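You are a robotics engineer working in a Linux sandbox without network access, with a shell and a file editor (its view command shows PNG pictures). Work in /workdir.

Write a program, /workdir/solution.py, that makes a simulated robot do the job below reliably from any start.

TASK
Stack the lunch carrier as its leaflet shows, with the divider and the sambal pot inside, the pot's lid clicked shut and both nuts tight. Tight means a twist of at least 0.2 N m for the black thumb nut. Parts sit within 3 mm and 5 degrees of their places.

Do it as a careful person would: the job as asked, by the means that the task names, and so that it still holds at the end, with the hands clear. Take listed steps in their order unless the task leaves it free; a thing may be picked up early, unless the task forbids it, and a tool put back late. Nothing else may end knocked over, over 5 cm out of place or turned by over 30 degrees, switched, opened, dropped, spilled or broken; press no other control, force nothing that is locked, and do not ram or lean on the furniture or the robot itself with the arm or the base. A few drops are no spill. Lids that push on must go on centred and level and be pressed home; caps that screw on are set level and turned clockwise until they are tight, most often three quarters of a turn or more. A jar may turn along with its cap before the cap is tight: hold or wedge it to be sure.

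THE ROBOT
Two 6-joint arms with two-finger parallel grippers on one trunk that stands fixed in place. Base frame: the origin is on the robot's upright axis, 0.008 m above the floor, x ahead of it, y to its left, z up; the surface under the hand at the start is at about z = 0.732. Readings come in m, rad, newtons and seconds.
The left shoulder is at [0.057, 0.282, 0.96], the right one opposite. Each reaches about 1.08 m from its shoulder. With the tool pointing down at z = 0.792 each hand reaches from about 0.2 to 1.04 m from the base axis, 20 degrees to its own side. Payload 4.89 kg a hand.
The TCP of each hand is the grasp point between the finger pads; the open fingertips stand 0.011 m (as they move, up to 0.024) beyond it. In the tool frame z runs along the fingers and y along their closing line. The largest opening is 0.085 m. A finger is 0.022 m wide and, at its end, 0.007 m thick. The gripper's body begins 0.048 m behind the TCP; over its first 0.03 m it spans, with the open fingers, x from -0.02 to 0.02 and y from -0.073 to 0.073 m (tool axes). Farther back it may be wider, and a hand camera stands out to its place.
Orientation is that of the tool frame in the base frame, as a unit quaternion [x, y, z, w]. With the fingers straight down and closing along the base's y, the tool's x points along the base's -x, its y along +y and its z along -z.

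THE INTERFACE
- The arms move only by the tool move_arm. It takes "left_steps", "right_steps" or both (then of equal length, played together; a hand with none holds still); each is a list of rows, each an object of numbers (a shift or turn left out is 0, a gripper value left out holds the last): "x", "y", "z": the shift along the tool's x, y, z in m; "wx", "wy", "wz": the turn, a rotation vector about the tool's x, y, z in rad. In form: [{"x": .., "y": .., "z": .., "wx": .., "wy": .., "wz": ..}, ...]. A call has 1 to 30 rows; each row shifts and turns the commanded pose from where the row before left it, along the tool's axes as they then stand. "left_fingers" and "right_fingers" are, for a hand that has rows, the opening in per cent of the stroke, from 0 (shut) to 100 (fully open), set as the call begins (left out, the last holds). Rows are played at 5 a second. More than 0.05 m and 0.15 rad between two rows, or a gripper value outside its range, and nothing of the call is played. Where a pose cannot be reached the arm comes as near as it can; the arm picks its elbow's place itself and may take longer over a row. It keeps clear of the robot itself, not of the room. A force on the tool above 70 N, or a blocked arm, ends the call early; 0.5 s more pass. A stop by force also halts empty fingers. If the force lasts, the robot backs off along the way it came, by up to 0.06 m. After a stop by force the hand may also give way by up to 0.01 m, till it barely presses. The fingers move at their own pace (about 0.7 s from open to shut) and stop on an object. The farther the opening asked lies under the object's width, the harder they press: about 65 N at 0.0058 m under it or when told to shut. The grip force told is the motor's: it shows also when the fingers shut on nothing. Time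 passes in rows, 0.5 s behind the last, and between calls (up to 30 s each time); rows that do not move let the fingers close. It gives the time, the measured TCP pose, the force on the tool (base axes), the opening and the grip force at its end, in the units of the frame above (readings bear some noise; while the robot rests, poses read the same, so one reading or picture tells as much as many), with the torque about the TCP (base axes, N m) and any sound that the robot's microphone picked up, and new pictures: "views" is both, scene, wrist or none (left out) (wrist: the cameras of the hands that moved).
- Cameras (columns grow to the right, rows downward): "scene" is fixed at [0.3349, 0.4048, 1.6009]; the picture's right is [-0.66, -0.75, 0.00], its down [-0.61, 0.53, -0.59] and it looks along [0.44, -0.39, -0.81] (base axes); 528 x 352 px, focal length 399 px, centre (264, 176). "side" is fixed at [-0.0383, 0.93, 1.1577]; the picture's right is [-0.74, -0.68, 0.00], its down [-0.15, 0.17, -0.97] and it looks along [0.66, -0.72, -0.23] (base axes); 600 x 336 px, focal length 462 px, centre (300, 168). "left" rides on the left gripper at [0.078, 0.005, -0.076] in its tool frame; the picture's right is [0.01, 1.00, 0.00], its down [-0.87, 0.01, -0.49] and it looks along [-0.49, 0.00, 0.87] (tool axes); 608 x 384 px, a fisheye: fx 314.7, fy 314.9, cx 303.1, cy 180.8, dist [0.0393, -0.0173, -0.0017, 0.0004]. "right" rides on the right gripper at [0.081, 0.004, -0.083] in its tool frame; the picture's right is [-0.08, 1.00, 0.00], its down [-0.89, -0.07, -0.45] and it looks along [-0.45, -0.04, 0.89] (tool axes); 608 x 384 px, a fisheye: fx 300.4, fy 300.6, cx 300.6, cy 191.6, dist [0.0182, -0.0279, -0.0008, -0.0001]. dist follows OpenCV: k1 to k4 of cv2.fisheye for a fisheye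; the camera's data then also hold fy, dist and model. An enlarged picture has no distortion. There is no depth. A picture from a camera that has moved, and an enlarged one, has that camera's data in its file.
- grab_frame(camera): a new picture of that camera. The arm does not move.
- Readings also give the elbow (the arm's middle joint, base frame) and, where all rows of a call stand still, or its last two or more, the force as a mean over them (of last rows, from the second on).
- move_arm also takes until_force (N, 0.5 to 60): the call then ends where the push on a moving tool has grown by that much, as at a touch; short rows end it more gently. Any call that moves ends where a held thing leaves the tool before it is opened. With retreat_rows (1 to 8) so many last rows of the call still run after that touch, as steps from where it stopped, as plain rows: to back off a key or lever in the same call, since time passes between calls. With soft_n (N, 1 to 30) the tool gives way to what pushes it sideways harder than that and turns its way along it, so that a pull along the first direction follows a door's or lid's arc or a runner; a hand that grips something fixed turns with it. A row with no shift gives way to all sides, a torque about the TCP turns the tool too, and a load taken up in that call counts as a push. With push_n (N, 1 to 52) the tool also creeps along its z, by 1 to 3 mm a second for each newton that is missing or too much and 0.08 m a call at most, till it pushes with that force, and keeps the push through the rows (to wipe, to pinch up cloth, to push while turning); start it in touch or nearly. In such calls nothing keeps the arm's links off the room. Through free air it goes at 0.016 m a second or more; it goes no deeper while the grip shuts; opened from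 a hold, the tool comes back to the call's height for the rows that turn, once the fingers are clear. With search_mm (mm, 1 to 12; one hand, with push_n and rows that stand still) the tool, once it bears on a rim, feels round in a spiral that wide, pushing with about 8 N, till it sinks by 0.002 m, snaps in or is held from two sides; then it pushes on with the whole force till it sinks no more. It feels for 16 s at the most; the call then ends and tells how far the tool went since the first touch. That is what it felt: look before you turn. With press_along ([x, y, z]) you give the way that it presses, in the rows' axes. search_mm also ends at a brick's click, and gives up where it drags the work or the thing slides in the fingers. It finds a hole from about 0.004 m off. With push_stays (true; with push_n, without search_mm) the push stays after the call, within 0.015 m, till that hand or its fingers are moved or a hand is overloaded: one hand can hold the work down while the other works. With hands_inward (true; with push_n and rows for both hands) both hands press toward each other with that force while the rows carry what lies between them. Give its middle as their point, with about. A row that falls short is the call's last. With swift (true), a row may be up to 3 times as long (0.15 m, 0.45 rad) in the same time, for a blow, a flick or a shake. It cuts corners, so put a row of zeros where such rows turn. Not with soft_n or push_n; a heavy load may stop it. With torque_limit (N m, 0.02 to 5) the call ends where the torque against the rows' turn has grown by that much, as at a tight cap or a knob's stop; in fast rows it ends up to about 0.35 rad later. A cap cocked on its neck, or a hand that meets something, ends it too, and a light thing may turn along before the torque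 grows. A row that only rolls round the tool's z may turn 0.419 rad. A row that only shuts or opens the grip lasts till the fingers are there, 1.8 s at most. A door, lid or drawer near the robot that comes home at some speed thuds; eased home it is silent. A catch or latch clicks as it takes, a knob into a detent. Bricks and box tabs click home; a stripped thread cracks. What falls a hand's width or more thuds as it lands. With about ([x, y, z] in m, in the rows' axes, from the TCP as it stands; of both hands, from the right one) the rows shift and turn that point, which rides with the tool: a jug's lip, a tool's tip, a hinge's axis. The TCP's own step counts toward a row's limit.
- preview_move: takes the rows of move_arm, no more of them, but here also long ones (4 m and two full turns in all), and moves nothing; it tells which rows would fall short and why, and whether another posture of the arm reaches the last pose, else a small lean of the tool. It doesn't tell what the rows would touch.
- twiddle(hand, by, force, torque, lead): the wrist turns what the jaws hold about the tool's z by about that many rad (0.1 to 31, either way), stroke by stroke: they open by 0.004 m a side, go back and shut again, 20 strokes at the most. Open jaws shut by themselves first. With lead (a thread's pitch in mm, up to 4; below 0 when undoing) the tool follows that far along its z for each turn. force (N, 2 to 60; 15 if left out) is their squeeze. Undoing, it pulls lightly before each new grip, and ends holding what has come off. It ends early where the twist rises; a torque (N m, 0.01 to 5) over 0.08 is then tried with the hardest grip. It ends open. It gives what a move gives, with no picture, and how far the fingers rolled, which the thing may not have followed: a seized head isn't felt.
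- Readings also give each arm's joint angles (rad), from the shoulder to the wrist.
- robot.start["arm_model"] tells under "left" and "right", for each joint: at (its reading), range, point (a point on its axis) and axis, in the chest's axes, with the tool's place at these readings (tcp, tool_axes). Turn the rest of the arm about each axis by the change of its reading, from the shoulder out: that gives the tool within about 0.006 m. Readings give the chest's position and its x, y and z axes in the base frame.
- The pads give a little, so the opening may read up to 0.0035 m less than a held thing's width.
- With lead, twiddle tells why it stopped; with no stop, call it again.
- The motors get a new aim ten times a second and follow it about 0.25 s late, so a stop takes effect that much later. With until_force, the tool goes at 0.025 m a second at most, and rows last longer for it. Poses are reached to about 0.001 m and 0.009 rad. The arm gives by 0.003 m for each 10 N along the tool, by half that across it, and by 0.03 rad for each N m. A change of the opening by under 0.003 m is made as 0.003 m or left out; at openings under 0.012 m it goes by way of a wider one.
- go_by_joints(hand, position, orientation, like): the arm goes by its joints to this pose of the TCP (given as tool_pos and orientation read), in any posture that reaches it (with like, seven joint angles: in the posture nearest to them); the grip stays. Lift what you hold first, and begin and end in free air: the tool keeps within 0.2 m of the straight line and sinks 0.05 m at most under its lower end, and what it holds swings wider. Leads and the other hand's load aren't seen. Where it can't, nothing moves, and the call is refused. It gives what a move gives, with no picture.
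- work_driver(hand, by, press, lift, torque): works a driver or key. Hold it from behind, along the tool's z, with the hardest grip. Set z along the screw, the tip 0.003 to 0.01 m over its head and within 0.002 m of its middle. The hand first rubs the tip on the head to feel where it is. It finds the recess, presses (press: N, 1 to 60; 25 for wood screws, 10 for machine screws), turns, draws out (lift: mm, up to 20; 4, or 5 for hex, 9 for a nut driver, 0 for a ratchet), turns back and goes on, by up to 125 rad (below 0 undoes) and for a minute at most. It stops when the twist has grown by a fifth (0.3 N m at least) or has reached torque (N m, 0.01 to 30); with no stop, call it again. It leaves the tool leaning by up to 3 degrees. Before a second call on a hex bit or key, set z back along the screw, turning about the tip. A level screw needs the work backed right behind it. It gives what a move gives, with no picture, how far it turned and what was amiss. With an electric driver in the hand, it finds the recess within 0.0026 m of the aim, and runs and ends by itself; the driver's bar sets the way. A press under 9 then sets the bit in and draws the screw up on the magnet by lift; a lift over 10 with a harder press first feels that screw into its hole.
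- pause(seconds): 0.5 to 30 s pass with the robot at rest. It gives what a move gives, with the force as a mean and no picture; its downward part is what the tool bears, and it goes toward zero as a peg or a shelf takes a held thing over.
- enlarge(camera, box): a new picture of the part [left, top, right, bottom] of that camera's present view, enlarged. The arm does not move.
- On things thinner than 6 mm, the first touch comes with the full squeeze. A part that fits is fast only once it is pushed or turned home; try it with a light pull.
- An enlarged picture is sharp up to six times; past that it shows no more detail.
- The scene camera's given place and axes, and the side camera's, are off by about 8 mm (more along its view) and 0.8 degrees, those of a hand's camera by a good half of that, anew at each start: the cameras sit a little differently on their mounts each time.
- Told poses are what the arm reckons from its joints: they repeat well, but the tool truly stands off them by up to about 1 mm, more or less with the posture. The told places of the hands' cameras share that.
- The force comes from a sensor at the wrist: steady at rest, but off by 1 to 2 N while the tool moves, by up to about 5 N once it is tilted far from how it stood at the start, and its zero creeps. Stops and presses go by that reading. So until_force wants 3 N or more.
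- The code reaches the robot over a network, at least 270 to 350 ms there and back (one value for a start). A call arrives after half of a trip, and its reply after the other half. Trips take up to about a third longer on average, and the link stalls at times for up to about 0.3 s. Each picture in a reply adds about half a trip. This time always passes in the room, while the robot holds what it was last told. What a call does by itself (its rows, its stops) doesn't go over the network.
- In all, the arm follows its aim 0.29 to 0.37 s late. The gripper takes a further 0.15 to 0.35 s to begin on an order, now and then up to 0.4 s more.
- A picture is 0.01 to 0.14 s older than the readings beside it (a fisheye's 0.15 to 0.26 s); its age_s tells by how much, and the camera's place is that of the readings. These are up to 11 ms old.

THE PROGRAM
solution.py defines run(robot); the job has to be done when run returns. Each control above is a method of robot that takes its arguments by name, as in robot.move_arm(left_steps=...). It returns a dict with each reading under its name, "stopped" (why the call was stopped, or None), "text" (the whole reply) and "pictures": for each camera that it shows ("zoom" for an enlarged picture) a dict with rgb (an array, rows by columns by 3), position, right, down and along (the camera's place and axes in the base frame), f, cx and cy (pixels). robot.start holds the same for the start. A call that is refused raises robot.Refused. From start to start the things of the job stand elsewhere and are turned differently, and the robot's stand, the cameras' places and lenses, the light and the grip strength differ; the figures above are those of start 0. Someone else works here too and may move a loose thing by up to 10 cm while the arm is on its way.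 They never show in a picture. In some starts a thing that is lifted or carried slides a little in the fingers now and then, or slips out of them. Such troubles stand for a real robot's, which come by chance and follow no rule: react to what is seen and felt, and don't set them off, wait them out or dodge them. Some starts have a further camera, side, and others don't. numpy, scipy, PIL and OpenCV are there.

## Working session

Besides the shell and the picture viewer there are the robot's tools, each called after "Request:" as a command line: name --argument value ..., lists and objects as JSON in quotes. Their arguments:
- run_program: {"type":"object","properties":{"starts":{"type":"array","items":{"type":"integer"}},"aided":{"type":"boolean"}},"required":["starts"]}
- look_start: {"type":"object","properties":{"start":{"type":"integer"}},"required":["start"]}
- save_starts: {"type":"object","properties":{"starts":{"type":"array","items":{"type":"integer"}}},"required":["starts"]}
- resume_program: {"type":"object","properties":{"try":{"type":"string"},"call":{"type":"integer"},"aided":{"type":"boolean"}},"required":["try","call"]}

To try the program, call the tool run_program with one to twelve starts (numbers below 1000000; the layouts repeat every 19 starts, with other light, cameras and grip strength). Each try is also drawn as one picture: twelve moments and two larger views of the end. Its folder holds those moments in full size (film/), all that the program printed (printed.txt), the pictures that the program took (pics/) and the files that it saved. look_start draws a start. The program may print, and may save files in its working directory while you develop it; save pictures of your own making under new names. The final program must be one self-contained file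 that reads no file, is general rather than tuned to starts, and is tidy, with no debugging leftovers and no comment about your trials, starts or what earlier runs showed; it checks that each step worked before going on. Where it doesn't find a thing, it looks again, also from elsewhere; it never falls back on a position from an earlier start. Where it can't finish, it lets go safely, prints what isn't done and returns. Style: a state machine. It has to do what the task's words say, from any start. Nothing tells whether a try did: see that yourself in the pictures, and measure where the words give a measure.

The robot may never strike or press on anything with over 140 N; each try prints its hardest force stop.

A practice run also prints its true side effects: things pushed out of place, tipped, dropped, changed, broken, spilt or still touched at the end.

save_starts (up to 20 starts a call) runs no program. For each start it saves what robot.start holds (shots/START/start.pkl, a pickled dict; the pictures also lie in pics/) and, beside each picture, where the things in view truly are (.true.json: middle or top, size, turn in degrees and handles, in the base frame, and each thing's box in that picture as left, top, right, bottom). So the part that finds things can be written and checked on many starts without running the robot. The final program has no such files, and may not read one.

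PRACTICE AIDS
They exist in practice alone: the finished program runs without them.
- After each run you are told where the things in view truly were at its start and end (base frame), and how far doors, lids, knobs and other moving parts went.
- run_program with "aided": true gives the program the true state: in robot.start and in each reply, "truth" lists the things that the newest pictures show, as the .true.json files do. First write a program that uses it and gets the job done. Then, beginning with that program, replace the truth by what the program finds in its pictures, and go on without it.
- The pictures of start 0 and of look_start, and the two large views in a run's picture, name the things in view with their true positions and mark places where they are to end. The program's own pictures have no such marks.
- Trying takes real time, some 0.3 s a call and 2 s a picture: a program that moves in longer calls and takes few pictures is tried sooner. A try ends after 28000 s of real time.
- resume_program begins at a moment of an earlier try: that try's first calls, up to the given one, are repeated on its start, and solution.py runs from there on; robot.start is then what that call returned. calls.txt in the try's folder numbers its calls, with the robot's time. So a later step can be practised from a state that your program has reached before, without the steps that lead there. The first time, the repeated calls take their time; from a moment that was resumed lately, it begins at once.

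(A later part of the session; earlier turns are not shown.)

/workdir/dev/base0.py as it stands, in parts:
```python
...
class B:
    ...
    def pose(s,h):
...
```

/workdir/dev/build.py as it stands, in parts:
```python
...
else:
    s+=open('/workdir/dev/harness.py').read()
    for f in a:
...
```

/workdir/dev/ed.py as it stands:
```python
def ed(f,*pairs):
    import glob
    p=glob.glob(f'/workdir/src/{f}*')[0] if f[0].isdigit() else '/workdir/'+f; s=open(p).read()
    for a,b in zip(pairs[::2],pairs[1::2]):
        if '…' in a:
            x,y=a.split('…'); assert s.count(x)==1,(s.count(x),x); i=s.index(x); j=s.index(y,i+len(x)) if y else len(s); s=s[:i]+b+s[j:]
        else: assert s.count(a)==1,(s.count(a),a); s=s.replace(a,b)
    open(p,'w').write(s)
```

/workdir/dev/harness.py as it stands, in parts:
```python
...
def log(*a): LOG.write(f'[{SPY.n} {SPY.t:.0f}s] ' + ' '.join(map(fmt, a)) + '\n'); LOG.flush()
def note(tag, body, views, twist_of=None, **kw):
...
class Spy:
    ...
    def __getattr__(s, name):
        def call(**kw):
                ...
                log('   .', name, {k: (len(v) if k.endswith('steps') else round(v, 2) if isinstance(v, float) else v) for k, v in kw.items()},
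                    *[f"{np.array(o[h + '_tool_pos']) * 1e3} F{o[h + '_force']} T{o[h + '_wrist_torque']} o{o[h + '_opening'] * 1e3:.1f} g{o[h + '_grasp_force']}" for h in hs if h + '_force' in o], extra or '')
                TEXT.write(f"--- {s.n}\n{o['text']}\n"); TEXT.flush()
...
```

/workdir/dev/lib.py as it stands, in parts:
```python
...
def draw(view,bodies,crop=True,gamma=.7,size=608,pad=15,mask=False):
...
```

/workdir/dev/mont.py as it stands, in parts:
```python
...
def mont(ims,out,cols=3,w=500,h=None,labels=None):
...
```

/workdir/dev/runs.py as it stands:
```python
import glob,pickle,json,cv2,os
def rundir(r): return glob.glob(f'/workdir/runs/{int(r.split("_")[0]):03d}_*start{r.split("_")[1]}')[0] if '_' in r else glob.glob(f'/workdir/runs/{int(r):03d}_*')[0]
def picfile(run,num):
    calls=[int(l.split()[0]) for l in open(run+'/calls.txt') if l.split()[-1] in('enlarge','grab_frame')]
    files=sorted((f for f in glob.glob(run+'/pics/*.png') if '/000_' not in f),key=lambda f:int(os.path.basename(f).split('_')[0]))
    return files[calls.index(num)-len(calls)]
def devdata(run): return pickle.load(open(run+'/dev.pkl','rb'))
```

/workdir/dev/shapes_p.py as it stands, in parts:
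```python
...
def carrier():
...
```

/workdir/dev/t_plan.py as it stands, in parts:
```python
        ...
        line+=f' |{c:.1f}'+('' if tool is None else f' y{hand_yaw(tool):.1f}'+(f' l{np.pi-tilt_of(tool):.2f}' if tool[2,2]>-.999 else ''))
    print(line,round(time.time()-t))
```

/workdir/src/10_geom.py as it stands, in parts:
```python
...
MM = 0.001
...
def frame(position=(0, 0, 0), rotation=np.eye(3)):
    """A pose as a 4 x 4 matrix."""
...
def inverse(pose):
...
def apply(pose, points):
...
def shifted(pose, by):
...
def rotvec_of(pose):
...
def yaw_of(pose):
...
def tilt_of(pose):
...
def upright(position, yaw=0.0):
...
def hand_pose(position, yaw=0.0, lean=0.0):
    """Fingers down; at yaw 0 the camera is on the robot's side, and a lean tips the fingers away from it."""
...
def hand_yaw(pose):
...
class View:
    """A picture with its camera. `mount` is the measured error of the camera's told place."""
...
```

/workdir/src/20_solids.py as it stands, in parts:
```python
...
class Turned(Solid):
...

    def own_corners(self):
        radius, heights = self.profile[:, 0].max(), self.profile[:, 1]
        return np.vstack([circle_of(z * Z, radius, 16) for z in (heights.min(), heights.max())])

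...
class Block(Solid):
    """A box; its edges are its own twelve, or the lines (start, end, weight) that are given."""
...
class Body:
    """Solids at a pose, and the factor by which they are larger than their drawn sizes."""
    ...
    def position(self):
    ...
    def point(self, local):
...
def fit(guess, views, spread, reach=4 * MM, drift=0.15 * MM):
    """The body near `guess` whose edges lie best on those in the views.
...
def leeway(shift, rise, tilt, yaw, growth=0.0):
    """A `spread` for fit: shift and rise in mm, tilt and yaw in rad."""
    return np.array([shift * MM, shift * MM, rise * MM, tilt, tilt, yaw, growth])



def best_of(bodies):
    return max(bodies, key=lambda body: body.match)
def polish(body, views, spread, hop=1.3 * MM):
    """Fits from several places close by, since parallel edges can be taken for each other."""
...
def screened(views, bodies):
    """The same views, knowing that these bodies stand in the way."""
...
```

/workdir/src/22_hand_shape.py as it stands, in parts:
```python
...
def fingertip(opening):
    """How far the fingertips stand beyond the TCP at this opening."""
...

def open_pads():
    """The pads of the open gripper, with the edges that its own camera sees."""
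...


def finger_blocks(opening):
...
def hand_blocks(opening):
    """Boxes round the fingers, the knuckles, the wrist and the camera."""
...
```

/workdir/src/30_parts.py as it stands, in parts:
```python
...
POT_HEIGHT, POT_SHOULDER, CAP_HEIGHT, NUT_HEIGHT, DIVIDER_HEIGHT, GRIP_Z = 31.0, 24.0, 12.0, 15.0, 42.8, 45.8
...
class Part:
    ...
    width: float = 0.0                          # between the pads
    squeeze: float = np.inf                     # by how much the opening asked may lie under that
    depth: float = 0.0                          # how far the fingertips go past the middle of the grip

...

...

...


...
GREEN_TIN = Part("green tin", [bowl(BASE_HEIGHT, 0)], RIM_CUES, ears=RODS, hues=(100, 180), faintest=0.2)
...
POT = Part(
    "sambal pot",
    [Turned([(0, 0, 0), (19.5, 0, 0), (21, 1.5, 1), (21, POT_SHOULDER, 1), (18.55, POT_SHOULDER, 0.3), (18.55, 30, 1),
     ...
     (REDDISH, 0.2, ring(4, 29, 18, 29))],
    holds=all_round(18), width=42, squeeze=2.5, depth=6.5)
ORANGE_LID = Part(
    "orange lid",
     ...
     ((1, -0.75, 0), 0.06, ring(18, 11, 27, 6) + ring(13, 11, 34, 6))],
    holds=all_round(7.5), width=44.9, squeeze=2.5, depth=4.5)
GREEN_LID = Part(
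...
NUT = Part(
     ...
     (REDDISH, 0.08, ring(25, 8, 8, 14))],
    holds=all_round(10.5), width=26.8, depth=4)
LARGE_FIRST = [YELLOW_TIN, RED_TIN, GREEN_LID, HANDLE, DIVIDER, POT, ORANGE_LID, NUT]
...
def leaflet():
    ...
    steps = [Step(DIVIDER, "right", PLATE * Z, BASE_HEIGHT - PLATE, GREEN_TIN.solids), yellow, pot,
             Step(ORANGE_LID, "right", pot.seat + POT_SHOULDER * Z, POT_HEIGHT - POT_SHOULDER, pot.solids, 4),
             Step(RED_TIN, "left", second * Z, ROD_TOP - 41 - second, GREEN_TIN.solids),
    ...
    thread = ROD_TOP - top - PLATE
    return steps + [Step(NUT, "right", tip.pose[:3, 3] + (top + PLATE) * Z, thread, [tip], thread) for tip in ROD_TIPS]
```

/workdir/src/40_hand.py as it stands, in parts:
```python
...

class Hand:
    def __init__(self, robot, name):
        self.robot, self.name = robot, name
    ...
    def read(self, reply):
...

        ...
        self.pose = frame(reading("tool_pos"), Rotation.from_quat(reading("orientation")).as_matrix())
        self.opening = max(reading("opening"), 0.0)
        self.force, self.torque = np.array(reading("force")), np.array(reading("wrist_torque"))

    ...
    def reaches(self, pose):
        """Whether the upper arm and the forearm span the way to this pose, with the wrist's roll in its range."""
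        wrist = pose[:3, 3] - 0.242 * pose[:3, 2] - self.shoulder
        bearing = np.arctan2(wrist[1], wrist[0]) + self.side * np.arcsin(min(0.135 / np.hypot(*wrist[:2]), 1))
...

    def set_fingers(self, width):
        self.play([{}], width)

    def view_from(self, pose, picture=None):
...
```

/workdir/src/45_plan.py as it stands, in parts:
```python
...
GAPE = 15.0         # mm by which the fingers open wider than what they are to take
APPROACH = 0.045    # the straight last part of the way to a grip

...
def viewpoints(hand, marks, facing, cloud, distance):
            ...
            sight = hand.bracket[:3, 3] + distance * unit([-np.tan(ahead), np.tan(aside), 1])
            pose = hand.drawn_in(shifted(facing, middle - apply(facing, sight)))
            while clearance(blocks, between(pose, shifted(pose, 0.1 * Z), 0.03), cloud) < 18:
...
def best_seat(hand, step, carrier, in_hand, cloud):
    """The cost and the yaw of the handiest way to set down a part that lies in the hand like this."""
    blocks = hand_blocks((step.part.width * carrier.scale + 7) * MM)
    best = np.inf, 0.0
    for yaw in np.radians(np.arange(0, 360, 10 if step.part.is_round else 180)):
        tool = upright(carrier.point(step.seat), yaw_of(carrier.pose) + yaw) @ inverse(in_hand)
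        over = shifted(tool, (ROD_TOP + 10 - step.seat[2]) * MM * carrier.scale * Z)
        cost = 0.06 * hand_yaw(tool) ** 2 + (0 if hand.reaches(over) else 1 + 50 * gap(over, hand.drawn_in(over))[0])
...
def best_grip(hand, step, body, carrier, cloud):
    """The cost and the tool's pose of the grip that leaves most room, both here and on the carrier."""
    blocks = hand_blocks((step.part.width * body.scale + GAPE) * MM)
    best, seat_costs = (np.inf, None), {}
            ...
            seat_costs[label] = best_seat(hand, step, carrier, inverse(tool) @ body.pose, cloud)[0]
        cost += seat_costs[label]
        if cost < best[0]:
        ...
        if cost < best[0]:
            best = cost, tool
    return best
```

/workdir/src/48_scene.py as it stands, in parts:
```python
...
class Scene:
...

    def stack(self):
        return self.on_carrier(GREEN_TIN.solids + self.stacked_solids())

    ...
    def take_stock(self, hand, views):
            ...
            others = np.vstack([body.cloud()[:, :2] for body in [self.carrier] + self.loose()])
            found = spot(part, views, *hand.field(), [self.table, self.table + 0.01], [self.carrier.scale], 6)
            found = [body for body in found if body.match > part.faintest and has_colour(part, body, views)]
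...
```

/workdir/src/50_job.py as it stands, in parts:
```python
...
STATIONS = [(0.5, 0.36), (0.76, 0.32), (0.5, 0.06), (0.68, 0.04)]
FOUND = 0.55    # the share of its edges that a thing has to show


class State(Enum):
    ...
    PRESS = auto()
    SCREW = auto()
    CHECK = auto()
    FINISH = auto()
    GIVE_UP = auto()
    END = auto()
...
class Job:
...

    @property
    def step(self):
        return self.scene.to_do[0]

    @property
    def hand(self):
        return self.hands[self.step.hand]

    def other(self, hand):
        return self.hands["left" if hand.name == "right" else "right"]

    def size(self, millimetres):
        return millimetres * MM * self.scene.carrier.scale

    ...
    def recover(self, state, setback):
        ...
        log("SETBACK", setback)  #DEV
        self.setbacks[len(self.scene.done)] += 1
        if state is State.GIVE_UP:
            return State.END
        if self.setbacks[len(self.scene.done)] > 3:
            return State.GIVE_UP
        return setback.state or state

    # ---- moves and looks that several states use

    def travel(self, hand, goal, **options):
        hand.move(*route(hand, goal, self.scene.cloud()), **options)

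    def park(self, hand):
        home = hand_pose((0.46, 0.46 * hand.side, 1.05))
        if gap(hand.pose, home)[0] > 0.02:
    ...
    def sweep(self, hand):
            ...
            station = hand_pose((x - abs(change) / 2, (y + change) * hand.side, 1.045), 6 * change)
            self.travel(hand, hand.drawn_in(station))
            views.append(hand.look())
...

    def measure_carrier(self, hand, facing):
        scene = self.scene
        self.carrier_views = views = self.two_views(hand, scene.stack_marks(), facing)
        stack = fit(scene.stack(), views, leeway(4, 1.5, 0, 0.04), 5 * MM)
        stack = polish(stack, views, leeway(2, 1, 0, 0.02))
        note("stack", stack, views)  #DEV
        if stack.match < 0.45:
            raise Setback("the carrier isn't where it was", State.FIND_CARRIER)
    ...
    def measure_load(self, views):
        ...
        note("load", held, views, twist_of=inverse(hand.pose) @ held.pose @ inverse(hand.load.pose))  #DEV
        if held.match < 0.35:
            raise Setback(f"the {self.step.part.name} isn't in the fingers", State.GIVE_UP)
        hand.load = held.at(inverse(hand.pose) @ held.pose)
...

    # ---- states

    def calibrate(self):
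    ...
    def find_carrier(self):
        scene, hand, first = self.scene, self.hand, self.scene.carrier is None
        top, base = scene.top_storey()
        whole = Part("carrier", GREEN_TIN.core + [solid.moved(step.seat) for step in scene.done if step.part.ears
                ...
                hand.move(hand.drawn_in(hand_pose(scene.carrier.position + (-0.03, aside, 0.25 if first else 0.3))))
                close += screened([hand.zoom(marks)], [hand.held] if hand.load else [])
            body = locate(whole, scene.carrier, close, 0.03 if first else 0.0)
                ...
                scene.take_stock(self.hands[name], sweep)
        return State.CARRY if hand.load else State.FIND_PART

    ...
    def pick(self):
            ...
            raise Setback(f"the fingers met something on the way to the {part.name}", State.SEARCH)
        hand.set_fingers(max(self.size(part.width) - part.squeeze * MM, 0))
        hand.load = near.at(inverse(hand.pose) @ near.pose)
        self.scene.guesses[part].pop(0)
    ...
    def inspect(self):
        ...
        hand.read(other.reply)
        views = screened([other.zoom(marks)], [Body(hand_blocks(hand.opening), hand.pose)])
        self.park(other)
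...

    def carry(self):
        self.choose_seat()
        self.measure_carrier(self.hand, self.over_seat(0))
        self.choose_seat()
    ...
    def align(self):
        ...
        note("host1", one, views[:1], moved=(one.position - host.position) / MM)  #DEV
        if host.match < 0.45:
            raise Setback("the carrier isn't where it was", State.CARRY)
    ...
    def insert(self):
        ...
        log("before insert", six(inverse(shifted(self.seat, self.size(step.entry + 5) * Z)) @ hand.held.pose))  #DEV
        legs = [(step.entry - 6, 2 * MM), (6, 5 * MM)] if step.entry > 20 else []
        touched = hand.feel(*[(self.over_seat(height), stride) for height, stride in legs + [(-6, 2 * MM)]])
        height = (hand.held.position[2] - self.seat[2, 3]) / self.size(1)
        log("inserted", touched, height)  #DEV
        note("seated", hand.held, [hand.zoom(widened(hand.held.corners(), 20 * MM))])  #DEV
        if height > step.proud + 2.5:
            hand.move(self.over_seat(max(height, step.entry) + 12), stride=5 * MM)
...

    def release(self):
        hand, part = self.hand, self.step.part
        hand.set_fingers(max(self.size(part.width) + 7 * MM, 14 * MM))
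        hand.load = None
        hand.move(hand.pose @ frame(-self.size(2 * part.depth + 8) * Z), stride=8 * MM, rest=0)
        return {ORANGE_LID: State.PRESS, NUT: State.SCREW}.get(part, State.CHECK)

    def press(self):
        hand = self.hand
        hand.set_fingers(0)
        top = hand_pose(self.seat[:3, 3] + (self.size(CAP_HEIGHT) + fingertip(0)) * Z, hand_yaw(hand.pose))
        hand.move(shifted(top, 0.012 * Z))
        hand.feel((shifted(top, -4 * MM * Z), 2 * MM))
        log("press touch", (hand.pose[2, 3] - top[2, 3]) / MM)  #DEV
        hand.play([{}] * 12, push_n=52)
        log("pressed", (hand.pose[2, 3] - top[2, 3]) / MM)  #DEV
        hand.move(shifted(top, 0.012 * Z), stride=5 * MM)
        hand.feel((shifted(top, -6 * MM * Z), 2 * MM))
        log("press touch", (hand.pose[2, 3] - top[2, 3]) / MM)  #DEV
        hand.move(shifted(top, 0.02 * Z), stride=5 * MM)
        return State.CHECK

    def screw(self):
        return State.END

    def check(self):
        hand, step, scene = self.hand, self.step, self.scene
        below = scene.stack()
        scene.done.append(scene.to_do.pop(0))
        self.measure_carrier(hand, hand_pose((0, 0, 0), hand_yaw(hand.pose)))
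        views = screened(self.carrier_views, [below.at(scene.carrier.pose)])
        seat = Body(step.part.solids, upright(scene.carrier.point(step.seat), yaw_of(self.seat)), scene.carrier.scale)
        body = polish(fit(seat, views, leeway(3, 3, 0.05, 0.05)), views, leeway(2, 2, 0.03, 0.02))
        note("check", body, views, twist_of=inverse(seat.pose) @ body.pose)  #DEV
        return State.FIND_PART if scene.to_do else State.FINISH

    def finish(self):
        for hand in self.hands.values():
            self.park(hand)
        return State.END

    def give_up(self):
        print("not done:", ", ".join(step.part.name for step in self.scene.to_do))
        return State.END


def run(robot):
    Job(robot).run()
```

View /tmp/v/a.png

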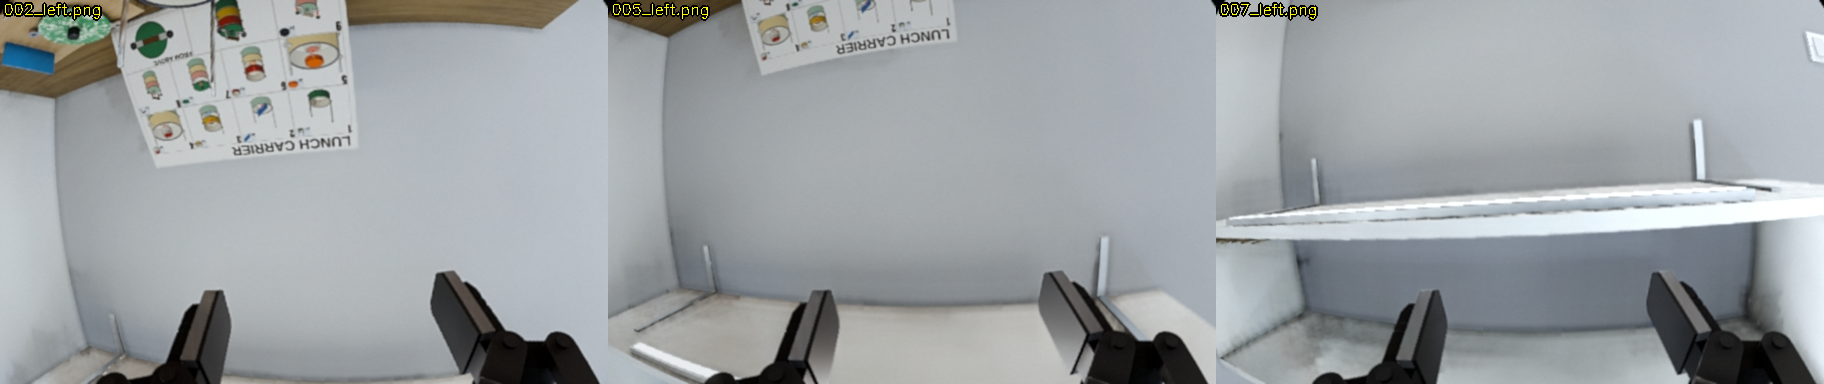

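```bash
cd /workdir && export OMP_NUM_THREADS=1 OPENBLAS_NUM_THREADS=1
python - <<'E'
exec(open('dev/lib.py').read())
ims=[]
for s,h in [(10,'left'),(15,'left'),(14,'left'),(12,'left'),(0,'right'),(16,'right')]:
    st=pickle.load(open(f'shots/{s}/start.pkl','rb'))
    class R: start=st
    H=Hand(R,h);v=View(st['pictures']['side']);print(H.bracket[:3,3]*1e3)
    b=Body([Block((38,-24,-68),(105,28,-135))],H.pose);c=Body([Block((-16,-16,2),(16,16,-30),spacing=2)],H.pose@H.bracket)
    ims.append(draw(v,[b,c],size=400,gamma=.5))
mont(ims,'/tmp/v/a.png',3,400)
B=[]
for s in range(19):
    st=pickle.load(open(f'shots/{s}/start.pkl','rb'))
    class R: start=st
    B+=[Hand(R,h).bracket[:3,3]*1e3 for h in('left','right')]
print(np.min(B,0),np.max(B,0))
E
grep -h -A3 "PICK divider" runs/0{08,10}_*/log.txt >/dev/null; grep -h "fingers': 0.0" runs/0{08,10}_*/log.txt | grep -oE "o[-0-9.]+ g[0-9.]+" | tr '\n' ' '
```

```text
[ 76.3  -1.1 -79. ]
[ 81.75   2.24 -76.66]
[ 79.6    1.74 -81.9 ]
[ 74.5   -4.1  -76.31]
[ 81.09   3.26 -82.9 ]
[ 81.91   4.77 -82.31]
[ 74.3  -5.8 -82.9] [ 85.4    5.8  -75.16]
o2.9 g47.6 o3.2 g72.8 o4.9 g75.8 o36.7 g70.2 o2.7 g81.3 o2.9 g47.3 o4.4 g49.7 o0.0 g42.6 o4.4 g50.7 o22.0 g52.3 o17.5 g52.3 o27.9 g53.0 o3.2 g73.3 o3.1 g46.8 o4.3 g49.4 o0.0 g42.1 o0.0 g31.3 o4.3 g49.1 o2.7 g81.1 o4.4 g83.6 
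```

View /tmp/v/a.png

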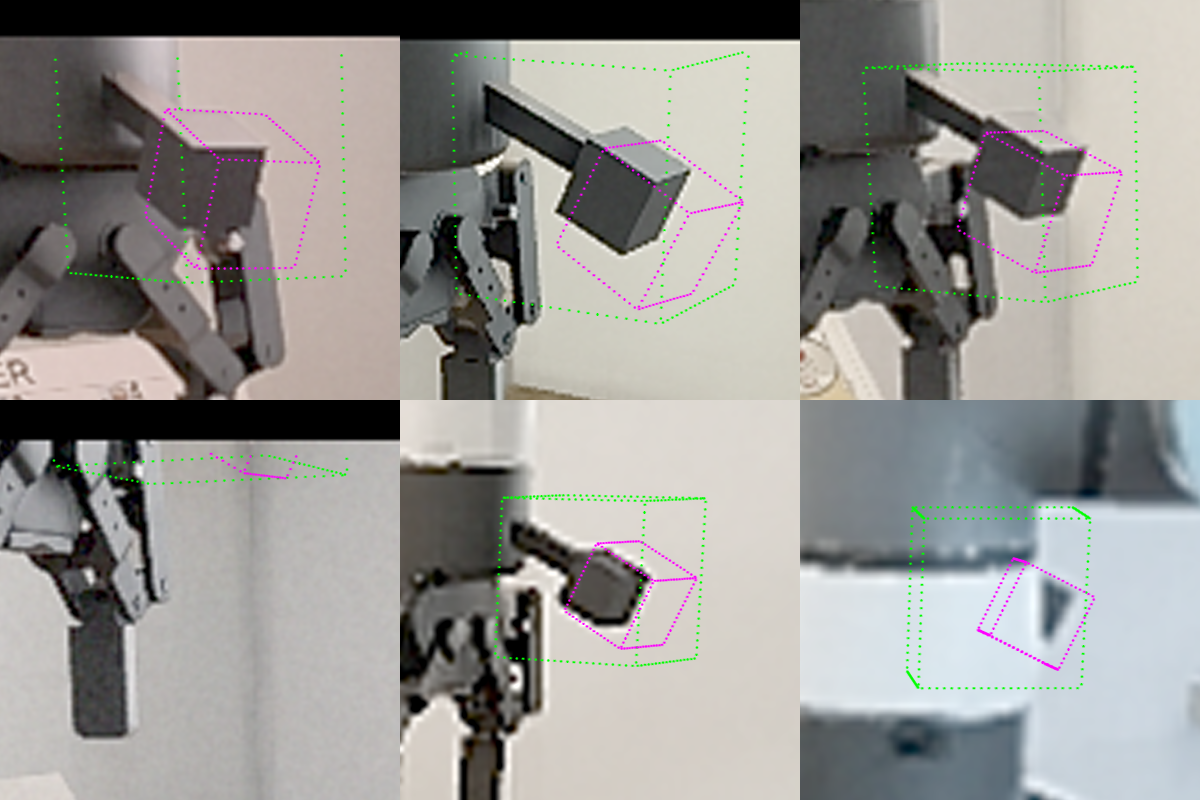

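```bash
cd /workdir && export OMP_NUM_THREADS=1 OPENBLAS_NUM_THREADS=1 PYTHONPATH=dev && python - <<'E'
from ed import ed
ed('20','''    def own_corners(self):
        return np.array([np.where([i & 1''','''    def distances(self, points):
        points = apply(self.back, points)
        return np.linalg.norm(np.maximum(np.maximum(self.low - points, points - self.high), 0), axis=1)

    def own_corners(self):
        return np.array([np.where([i & 1''',
'''growth])



def best_of''','''growth])


def best_of''')
ed('22','def hand_blocks(opening):…def hide_gripper','''def hand_blocks(opening, camera):
    """Boxes round the fingers, the knuckles, the wrist, and the camera at this pose with its stalk."""
    return finger_blocks(opening) + [
        Block((-20, -73, -48), (20, 73, -115)), Block((-40, -42, -70), (40, 42, -240)),
        Block((-17, -17, 3), (17, 17, -32), at=camera[:3, 3] / MM, rotvec=rotvec_of(camera)),
        Block((38, -14, -85), (80, 14, -135))]


''')
ed('30','''    squeeze: float = np.inf                     # by how much the opening asked may lie under that
''','''    squeezes: tuple = (np.inf,)                 # by how much the opening asked may lie under that, gentlest first
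''','width=42, squeeze=2.5,','width=42, squeezes=(1.3, 1.7, 2.1),','width=44.9, squeeze=2.5,','width=44.9, squeezes=(3.2, 4.2),',
'width=26.8, depth=4)','width=26.8, depth=6)',
'thread, [tip], thread) for','thread, [tip], 8) for',
'POT_HEIGHT - POT_SHOULDER, pot.solids, 4)','POT_HEIGHT - POT_SHOULDER, pot.solids, 2)')
ed('40','''class Hand:
''','''SIDE_ROOM = {"left": 0.46, "right": 0.34}    # how far out a wrist goes without need; the right one is near a wall


class Hand:
''',
'''        self.opening = max(reading("opening"), 0.0)
''','''        self.opening, self.grasp = max(reading("opening"), 0.0), reading("grasp_force")
''',
'    def blocks(self):…    def field','''    @property
    def grips_something(self):
        return self.opening > 1.2 * MM and self.grasp > 0.8

    def blocks(self, opening=None):
        """Boxes round the hand as it is, with its load, or round the bare hand at another opening."""
        blocks = hand_blocks(opening or self.opening, self.bracket)
        if self.load and not opening:
            corners = self.load.corners() / MM
            blocks.append(Block(corners.min(axis=0), corners.max(axis=0), lines=[]))
        return blocks

''',
'    def field(self):…    def reaches','''    def field(self, carrier):
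        """The corners of the rectangle in which this hand looks for things."""
        near, far = carrier.position[1] + np.sort([0.54 * self.side, -0.28 * self.side])
        return np.array([0.34, near]), np.array([1.12, far])

    def overhang(self, pose, needed=(0, 0, 0)):
        """How far the wrist stands farther out than both its side room and the point where it is needed."""
        return max(self.side * wrist_of(pose)[1] - max(SIDE_ROOM[self.name], self.side * needed[1]), 0)

    def kept_in(self, pose, needed=(0, 0, 0)):
        return self.drawn_in(shifted(pose, -self.side * self.overhang(pose, needed) * Y))

''',
'wrist = pose[:3, 3] - 0.242 * pose[:3, 2] - self.shoulder','wrist = wrist_of(pose) - self.shoulder',
'''    def set_fingers(self, width):
        self.play([{}], width)
''','''    def wind(self, poses, torque):
        """Turns through the poses, a row for each, until that takes this torque; tells whether it did."""
        return bool(self.play(self.rows([(pose, 0.01) for pose in poses]), torque_limit=torque))

    def set_fingers(self, width):
        self.play([{}], width)

    def grip(self, width, squeezes):
        """Closes on a thing no harder than is needed to hold it; tells whether it is held."""
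        for squeeze in squeezes:
            if squeeze < np.inf:
                self.set_fingers(width + 2.5 * MM)
            self.set_fingers(max(width - squeeze * MM, 0))
            if self.grasp > 2.2:
                break
        return self.grips_something
''')
ed('22','''def open_pads():''','''def wrist_of(pose):
    return apply(pose, -0.242 * Z)


def open_pads():''')
ed('45','    lows, highs = np.array([block.low…    return least','''    corners = np.vstack([block.corners() for block in blocks])
    low, high, least = corners.min(axis=0), corners.max(axis=0), 20.0
    for pose in poses:
        local = apply(inverse(pose), cloud) / MM
        local = local[np.all((local > low - least) & (local < high + least), axis=1)]
        least = min(block.distances(local).min(initial=least) for block in blocks)
''',
'pose = hand.drawn_in(shifted(facing, middle - apply(facing, sight)))','pose = hand.kept_in(shifted(facing, middle - apply(facing, sight)), middle - 0.04 * hand.side * Y)',
'''    blocks = hand_blocks((step.part.width * carrier.scale + 7) * MM)
''','''    blocks = hand.blocks((step.part.width * carrier.scale + SLACK) * MM)
    seat = step.seat + 0.5 * step.proud * Z
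''','upright(carrier.point(step.seat), yaw_of','upright(carrier.point(seat), yaw_of','ROD_TOP + 10 - step.seat[2]','ROD_TOP + 10 - seat[2]',
'''APPROACH = 0.045 ''','''SLACK = 7.0         # and than what they let go
APPROACH = 0.045 ''',
'def grips(part, body):…def best_grip','''def grip_pose(part, body, middle, yaw, lean):
    """The tool's pose for a grip; with a lean, the lower corners of the pads go no deeper than without."""
    depth = (part.depth * body.scale - 9 * abs(np.sin(lean))) / np.cos(lean) * MM
    beyond = fingertip(part.width * MM * body.scale)
    return body.pose @ hand_pose(np.multiply(middle, MM * body.scale), yaw, lean) @ frame((depth - beyond) * Z)


def grips(part, body):
    """The ways to take a part: a cost, the tool's pose, and a label shared by those that set it down alike."""
    for index, (middle, yaw, cost) in enumerate(part.holds):
        for lean in (0, 0.15, 0.3, 0.45, 0.53, 0.6, -0.3):
            tool = grip_pose(part, body, middle, yaw, lean)
            yield cost + 0.8 * abs(lean) + 0.06 * hand_yaw(tool) ** 2, tool, (0 if part.is_round else index, lean)


''',
'blocks = hand_blocks((step.part.width * body.scale + GAPE) * MM)','blocks = hand.blocks((step.part.width * body.scale + GAPE) * MM)',
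'cost += seat_costs[label]','cost += seat_costs[label] + 20 * hand.overhang(before, body.position)',
'''            best = cost, tool
    return best
''','''            best = cost, tool
    return best


def best_stroke(hand, nut, cloud):
    """The cost and the tool's poses of the longest, most upright clockwise stroke round a nut on its seat."""
    blocks = hand.blocks((NUT.width * nut.scale + SLACK) * MM)
    best = np.inf, []
    for lean in (0, 0.1, 0.2, 0.35, 0.5):
        stroke = []
        for yaw in np.arange(2.2, -2.2, -0.075):
            pose = grip_pose(NUT, nut, 12 * Z, yaw, lean)
            free = hand.reaches(shifted(pose, 0.025 * Z)) and clearance(blocks, [pose], cloud) > 4
            stroke = stroke + [pose] if free else []
            if len(stroke) > 6 and 2 * lean + 8 / len(stroke) < best[0]:
                best = 2 * lean + 8 / len(stroke), stroke
    return best
''')
ed('48','*hand.field()','*hand.field(self.carrier)')
ed('50','Body(hand_blocks(hand.opening), hand.pose)','Body(hand.blocks(hand.opening), hand.pose)')
ed('dev/t_plan.py',"    print(line,","""        if s.part is NUT:
            for h in H.values():
                c,st=best_stroke(h,Body(NUT.solids,frame(car.point(s.seat)),sc),cloud); line+=f' {h.name[0].upper()}{len(st)}'+(f'/{np.pi-tilt_of(st[0]):.1f}' if st else '')
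    print(line,""")
E
python dev/t_plan.py 0 > /tmp/p0 & python dev/t_plan.py 1 > /tmp/p1; wait; sort -n /tmp/p0 /tmp/p1
```

```text
Traceback (most recent call last):
Traceback (most recent call last):
  File "/workdir/dev/t_plan.py", line 1, in <module>
    exec(open('/workdir/dev/lib.py').read())
    ~~~~^^^^^^^^^^^^^^^^^^^^^^^^^^^^^^^^^^^^
  File "<string>", line 3, in <module>
  File "/workdir/dev/mont.py", line 1, in <module>
    import sys,cv2,numpy as np
ModuleNotFoundError: No module named 'cv2'
  File "/workdir/dev/t_plan.py", line 1, in <module>
    exec(open('/workdir/dev/lib.py').read())
    ~~~~^^^^^^^^^^^^^^^^^^^^^^^^^^^^^^^^^^^^
  File "<string>", line 3, in <module>
  File "/workdir/dev/mont.py", line 1, in <module>
    import sys,cv2,numpy as np
ModuleNotFoundError: No module named 'cv2'
```

```bash
cd /workdir && echo 'export OMP_NUM_THREADS=1 OPENBLAS_NUM_THREADS=1 PYTHONPATH=/workdir/dev:$PYTHONPATH' > dev/env && . dev/env; python dev/t_plan.py 0 > /tmp/p0 & python dev/t_plan.py 1 > /tmp/p1; wait; sort -n /tmp/p0 /tmp/p1 | sed 's/ y-\?0.[0-3]//g'
```

```text
 0 [0.78 0.05] |0.5 y0.5 l0.15 |0.0 y0.7 |0.8 y0.6 |0.4 l0.15 |0.1 y1.1 |0.3 y0.8 l0.15 |0.1 y-1.0 |0.4 l0.30 L17/0.0 R0 |0.0 L18/0.0 R18/0.0 3
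 1 [0.63 0.1 ] |0.3 l0.15 |0.2 y0.8 |0.7 |0.4 |0.2 y-1.4 |0.0 y0.7 |0.2 y-1.3 |0.2 y-0.6 L16/0.0 R16/0.0 |0.1 L18/0.0 R18/0.0 3
 2 [0.77 0.03] |0.2 |0.3 y-1.2 |0.7 |0.3 |0.1 y-0.5 |0.0 |0.2 y-1.5 |0.2 l0.15 L18/0.0 R8/0.2 |0.1 L19/0.0 R19/0.0 3
 3 [0.69 0.03] |0.4 |0.1 y0.8 |0.7 |0.4 y-0.4 |0.2 y1.4 |0.0 y-0.6 |0.2 y1.5 |0.1 L18/0.0 R18/0.0 |0.1 L18/0.0 R18/0.0 3
 4 [0.78 0.03] |0.3 |0.0 |0.6 |0.3 |0.0 |0.1 y-0.6 |0.1 y-1.1 |0.0 L18/0.0 R18/0.0 |0.7 l0.30 L14/0.1 R9/0.2 3
 5 [0.74 0.06] |0.2 |0.2 y0.8 |0.6 |0.3 |0.1 |0.1 y1.0 |0.2 y-1.3 |0.1 L19/0.0 R19/0.0 |0.3 l0.15 L19/0.0 R12/0.1 3
 6 [ 0.78 -0.06] |0.4 y-0.4 |0.1 y-1.2 |0.7 |0.4 y0.6 l0.15 |0.2 y1.6 |0.2 y-1.4 |0.1 y1.1 |0.1 l0.15 L0 R14/0.1 |0.0 L18/0.0 R18/0.0 3
 7 [0.67 0.03] |0.2 |0.1 y-0.5 |0.6 y0.4 |0.3 |0.1 y-0.5 |0.0 |0.2 y0.7 |0.1 L18/0.0 R18/0.0 |0.1 L19/0.0 R19/0.0 3
 8 [0.73 0.03] |0.4 l0.15 |0.0 |0.8 |0.4 |0.1 y-0.8 |0.2 y-1.1 |0.1 y-1.4 |0.0 L18/0.0 R18/0.0 |0.2 l0.15 L18/0.0 R12/0.1 3
 9 [0.73 0.04] |0.3 |0.1 y-1.4 |0.6 |0.3 |0.0 |0.2 y-0.8 |0.1 y-1.3 |0.1 l0.15 L18/0.0 R15/0.1 |0.0 L19/0.0 R19/0.0 3
10 [ 0.75 -0.04] |0.3 l0.15 |0.1 y0.6 |0.9 |0.5 |0.1 y0.5 |0.1 y-0.9 |0.1 y1.2 |0.1 L21/0.0 R21/0.0 |0.1 L19/0.0 R19/0.0 3
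11 [ 0.83 -0.03] |0.4 y0.4 |0.2 y-0.4 l0.15 |0.6 |0.3 |0.2 y0.5 l0.15 |0.2 y1.2 l0.15 |0.3 y-1.2 l0.15 |0.0 L19/0.0 R19/0.0 |0.2 l0.15 L0 R10/0.4 2
12 [0.74 0.06] |0.2 |0.1 |0.6 |0.3 |0.2 y-1.0 |0.0 y-0.9 |0.2 y-1.3 |0.1 L19/0.0 R19/0.0 |0.2 l0.15 L19/0.0 R11/0.1 3
13 [0.77 0.04] |0.3 l0.15 |0.2 y1.2 |0.7 |0.4 |0.2 y-1.4 |0.1 y1.4 |0.1 y-0.9 |0.2 l0.15 L17/0.0 R8/0.2 |0.1 L18/0.0 R18/0.0 3
14 [0.61 0.05] |0.3 l0.30 |0.1 y-0.5 |0.7 |0.4 |0.2 y1.4 |0.1 y-0.9 |0.2 y-1.4 |0.1 L18/0.0 R18/0.0 |0.1 L16/0.0 R16/0.0 4
15 [ 0.81 -0.01] |0.5 l0.15 |0.1 |0.8 |0.4 |0.1 |0.1 y-1.3 |0.2 y-1.4 |0.1 L17/0.0 R17/0.0 |1.1 l0.30 L17/0.0 R0 3
16 [0.77 0.08] |0.3 l0.30 |0.2 y-1.0 |0.7 |0.4 |0.2 y1.1 |0.0 y0.4 |0.4 y1.5 l0.15 |0.1 L17/0.0 R17/0.0 |0.4 l0.30 L18/0.0 R0 3
17 [0.71 0.01] |0.2 |0.1 y0.4 |0.6 |0.3 |0.1 y0.9 |0.0 |0.1 y-0.9 |0.1 L18/0.0 R18/0.0 |0.1 L19/0.0 R19/0.0 3
18 [0.81 0.06] |1.0 l0.45 |0.0 y-0.5 |1.1 l0.15 |0.4 l0.15 |0.1 y1.1 |0.4 y0.6 l0.15 |0.1 l0.15 |0.7 l0.45 L10/0.2 R0 |0.0 L19/0.0 R19/0.0 3
```

```bash
cd /workdir && . dev/env && python - <<'E'
from ed import ed
ed('50',
'''FOUND = 0.55    # the share of its edges that a thing has to show
''','''FOUND = 0.55        # the share of its edges that a thing has to show to be recognised
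STILL_THERE = 0.36  # and the share that will do where it is known to be
RUN_DOWN, TIGHT, TIGHTENING = 0.12, 0.27, 0.36    # N m: a nut that has come down, that is tight, and the aim
''',
'''    SCREW = auto()
''','''    SCREW = auto()
    TIGHTEN = auto()
''','''    FINISH = auto()
''','''    PUT_BACK = auto()
    FINISH = auto()
''',
'        self.setbacks[len(self.scene.done)] += 1…    # ---- moves and looks','''        self.setbacks[len(self.scene.done)] += 1
        if state in (State.FINISH, State.GIVE_UP):
            return State.END
        lost = self.hand.load and not self.hand.grips_something
        if lost:
            self.hand.load = None
        if self.setbacks[len(self.scene.done)] > 5:
            return State.GIVE_UP
        return State.SEARCH if lost else setback.state or state

''',
'hand_pose((0.46, 0.46 * hand.side, 1.05))','hand_pose((0.44, SIDE_ROOM[hand.name] * hand.side, 1.05))',
'self.travel(hand, hand.drawn_in(station))','self.travel(hand, hand.kept_in(station))',
'if stack.match < 0.45:','if stack.match < STILL_THERE:',
'''        if held.match < 0.35:
            raise Setback(f"the {self.step.part.name} isn't in the fingers", State.GIVE_UP)''',
'''        if held.match < STILL_THERE or not hand.grips_something:
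            raise Setback(f"the {self.step.part.name} isn't in the fingers as it should be", State.PUT_BACK)''',
'    # ---- states\n','''    def look_at_seat(self, hand, proud=0.0):
        """Measures the carrier and the part just set on it, which may still stand so far (mm) over its seat."""
        step, scene = self.step, self.scene
        self.make_room(hand)
        self.measure_carrier(hand, hand_pose((0, 0, 0), hand_yaw(hand.pose)), [] if proud else step.solids)
        views = screened(self.carrier_views, [scene.stack()])
        self.seat = upright(scene.carrier.point(step.seat), yaw_of(scene.carrier.pose))
        body = best_of(fit(Body(step.part.solids, shifted(self.seat, by * MM * Z), scene.carrier.scale), views,
                           leeway(3, 3, 0.05, 0.05)) for by in np.arange(0, proud + 2, 3))
        body = polish(body, views, leeway(2, 2, 0.03, 0.02))
        note("check", body, views, twist_of=inverse(self.seat) @ body.pose)  #DEV
        return body

    def let_go(self):
        hand, part = self.hand, self.step.part
        hand.set_fingers(max(self.size(part.width) + SLACK * MM, 14 * MM))
        hand.load = None
        hand.move(hand.pose @ frame(-self.size(2 * part.depth + 12) * Z), stride=8 * MM, rest=0)

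    # ---- states
''',
'''        scene, hand, first = self.scene, self.hand, self.scene.carrier is None
''','''        scene, first = self.scene, self.scene.carrier is None
        hand = self.other(self.hand) if self.hand.load else self.hand
''',
'close += screened([hand.zoom(marks)], [hand.held] if hand.load else [])','close.append(hand.zoom(marks))',
'return State.CARRY if hand.load else State.FIND_PART','return State.CARRY if self.hand.load else State.FIND_PART',
'''        hand.set_fingers(max(self.size(part.width) - part.squeeze * MM, 0))
''','''        if not hand.grip(self.size(part.width), part.squeezes):
            self.let_go()
            raise Setback(f"the fingers missed the {part.name}", State.FIND_PART)
''',
'''    def carry(self):
''','''    def carry(self):
        self.make_room(self.hand)
''',
'if host.match < 0.45:','if host.match < STILL_THERE:',
'        legs = [(step.entry - 6…        height =','''        legs = [(step.entry - 6, 2 * MM), (6, 5 * MM)] if step.entry > 20 else []
        legs.append((-1.0 if step.part is POT else -6, 2 * MM))
        touched = hand.feel(*[(self.over_seat(height), stride) for height, stride in legs])
''',
'if height > step.proud + 2.5:','if height > step.proud + 3.5:',
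'    def release(self):…    def finish','''    def release(self):
        self.let_go()
        return {ORANGE_LID: State.PRESS, NUT: State.SCREW}.get(self.step.part, State.CHECK)

    def press(self):
        """Presses the middle of the pot's lid with the shut fingers, harder and harder until it clicks."""
        hand = self.hand
        yaw = hand_yaw(hand.pose)
        lid = self.look_at_seat(hand, self.step.proud)
        hand.set_fingers(0)
        top = hand_pose(lid.point(CAP_HEIGHT * Z) + fingertip(0) * Z, yaw)
        self.travel(hand, shifted(top, 0.02 * Z))
        hand.feel((shifted(top, -5 * MM * Z), 2 * MM))
        pushes, clicked = 0, False
        while not clicked and hand.force[2] < 56 and pushes < 12:
            hand.play([{"z": 0.7 * MM}] * 3)
            pushes, clicked = pushes + 1, any(sound in hand.reply.get("heard", "") for sound in ("snap", "click"))
        hand.play([{"z": -2.1 * MM}] * (pushes + 10))
        if not clicked:
            raise Setback("the pot's lid didn't click")
        return State.CHECK

    def screw(self):
        """Runs a nut down its rod, stroke by stroke, with the hand that reaches it better."""
        def stroke_of(hand):
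            return best_stroke(hand, Body(NUT.solids, frame(self.seat[:3, 3]), scene.carrier.scale), scene.stack().cloud())

        scene = self.scene
        self.turner = hand = min(self.hands.values(), key=lambda hand: stroke_of(hand)[0] - 0.1 * (hand is self.hand))
        gape = self.size(NUT.width) + SLACK * MM
        hand.set_fingers(gape)
        self.look_at_seat(hand, self.step.proud)
        self.stroke = stroke = stroke_of(hand)[1]
        if not stroke:
            raise Setback("there is no room to turn the nut")
        log("stroke", hand.name, len(stroke), hand_yaw(stroke[0]), np.pi - tilt_of(stroke[0]))  #DEV
        self.travel(hand, hand.drawn_in(shifted(stroke[0], 0.035 * Z)))
        hand.move(shifted(stroke[0], 0.025 * Z))
        if hand.feel((stroke[0], 3 * MM)):
            hand.move(shifted(stroke[0], 0.03 * Z))
            raise Setback("the fingers met something on the way to the nut")
        for _ in range(900 // len(stroke)):
            hand.set_fingers(0)
            if hand.wind([shifted(pose, -0.03 * MM * index * Z) for index, pose in enumerate(stroke)][1:], RUN_DOWN):
                return State.TIGHTEN
            hand.set_fingers(gape)
            hand.move(stroke[0], rest=0)
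        raise Setback("the nut turns without coming down")

    def tighten(self):
        hand, stroke = self.turner, self.stroke
        gape = self.size(NUT.width) + SLACK * MM
        hand.set_fingers(gape)
        hand.move(stroke[len(stroke) // 2])
        hand.set_fingers(0)
        for _ in range(10):
            hand.play([{"wz": 0.01}] * 2)
            log("tq", hand.torque, hand.force, [(t['centre'], t['yaw'], t['tilt']) for t in hand.reply.get('truth', []) if t['name'] in ('green tin', 'black thumb nut')])  #DEV
            if abs(hand.torque[2]) > 0.55:
                break
        hand.set_fingers(gape)
        hand.move(shifted(hand.pose, 0.03 * Z), stride=8 * MM)
        return State.CHECK

    def check(self):
        scene = self.scene
        self.look_at_seat(self.turner if self.step.part is NUT else self.hand)
        scene.done.append(scene.to_do.pop(0))
        return State.FIND_PART if scene.to_do else State.FINISH

    def put_back(self):
        """Sets the part down where it was taken."""
        hand = self.hand
        pose = self.target.pose @ inverse(hand.load.pose)
        self.make_room(hand)
        self.travel(hand, shifted(pose, APPROACH * Z))
        hand.feel((shifted(pose, -2 * MM * Z), 3 * MM))
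        self.let_go()
        return State.SEARCH

''',
'    def give_up(self):…def run','''    def give_up(self):
        print("not done:", ", ".join(step.part.name for step in self.scene.to_do))
        if self.hand.load:
            self.put_back()
        for hand in self.hands.values():
            hand.set_fingers(hand.opening + SLACK * MM)
        return State.FINISH


''',
'''    def measure_carrier(self, hand, facing):
''','''    def measure_carrier(self, hand, facing, added=()):
''','stack = fit(scene.stack(), views, leeway(4','stack = fit(scene.stack(added), views, leeway(4')
ed('48','''    def stack(self):
        return self.on_carrier(GREEN_TIN.solids + self.stacked_solids())''','''    def stack(self, added=()):
        return self.on_carrier(GREEN_TIN.solids + [solid for step in self.done for solid in step.solids] + list(added))''',
'    def stacked_solids(self):…    def stack(','')
ed('dev/harness.py',"extra or '')","str(extra or '')[:260])")
E
python dev/build.py dev
```

```text
1670 lines
```

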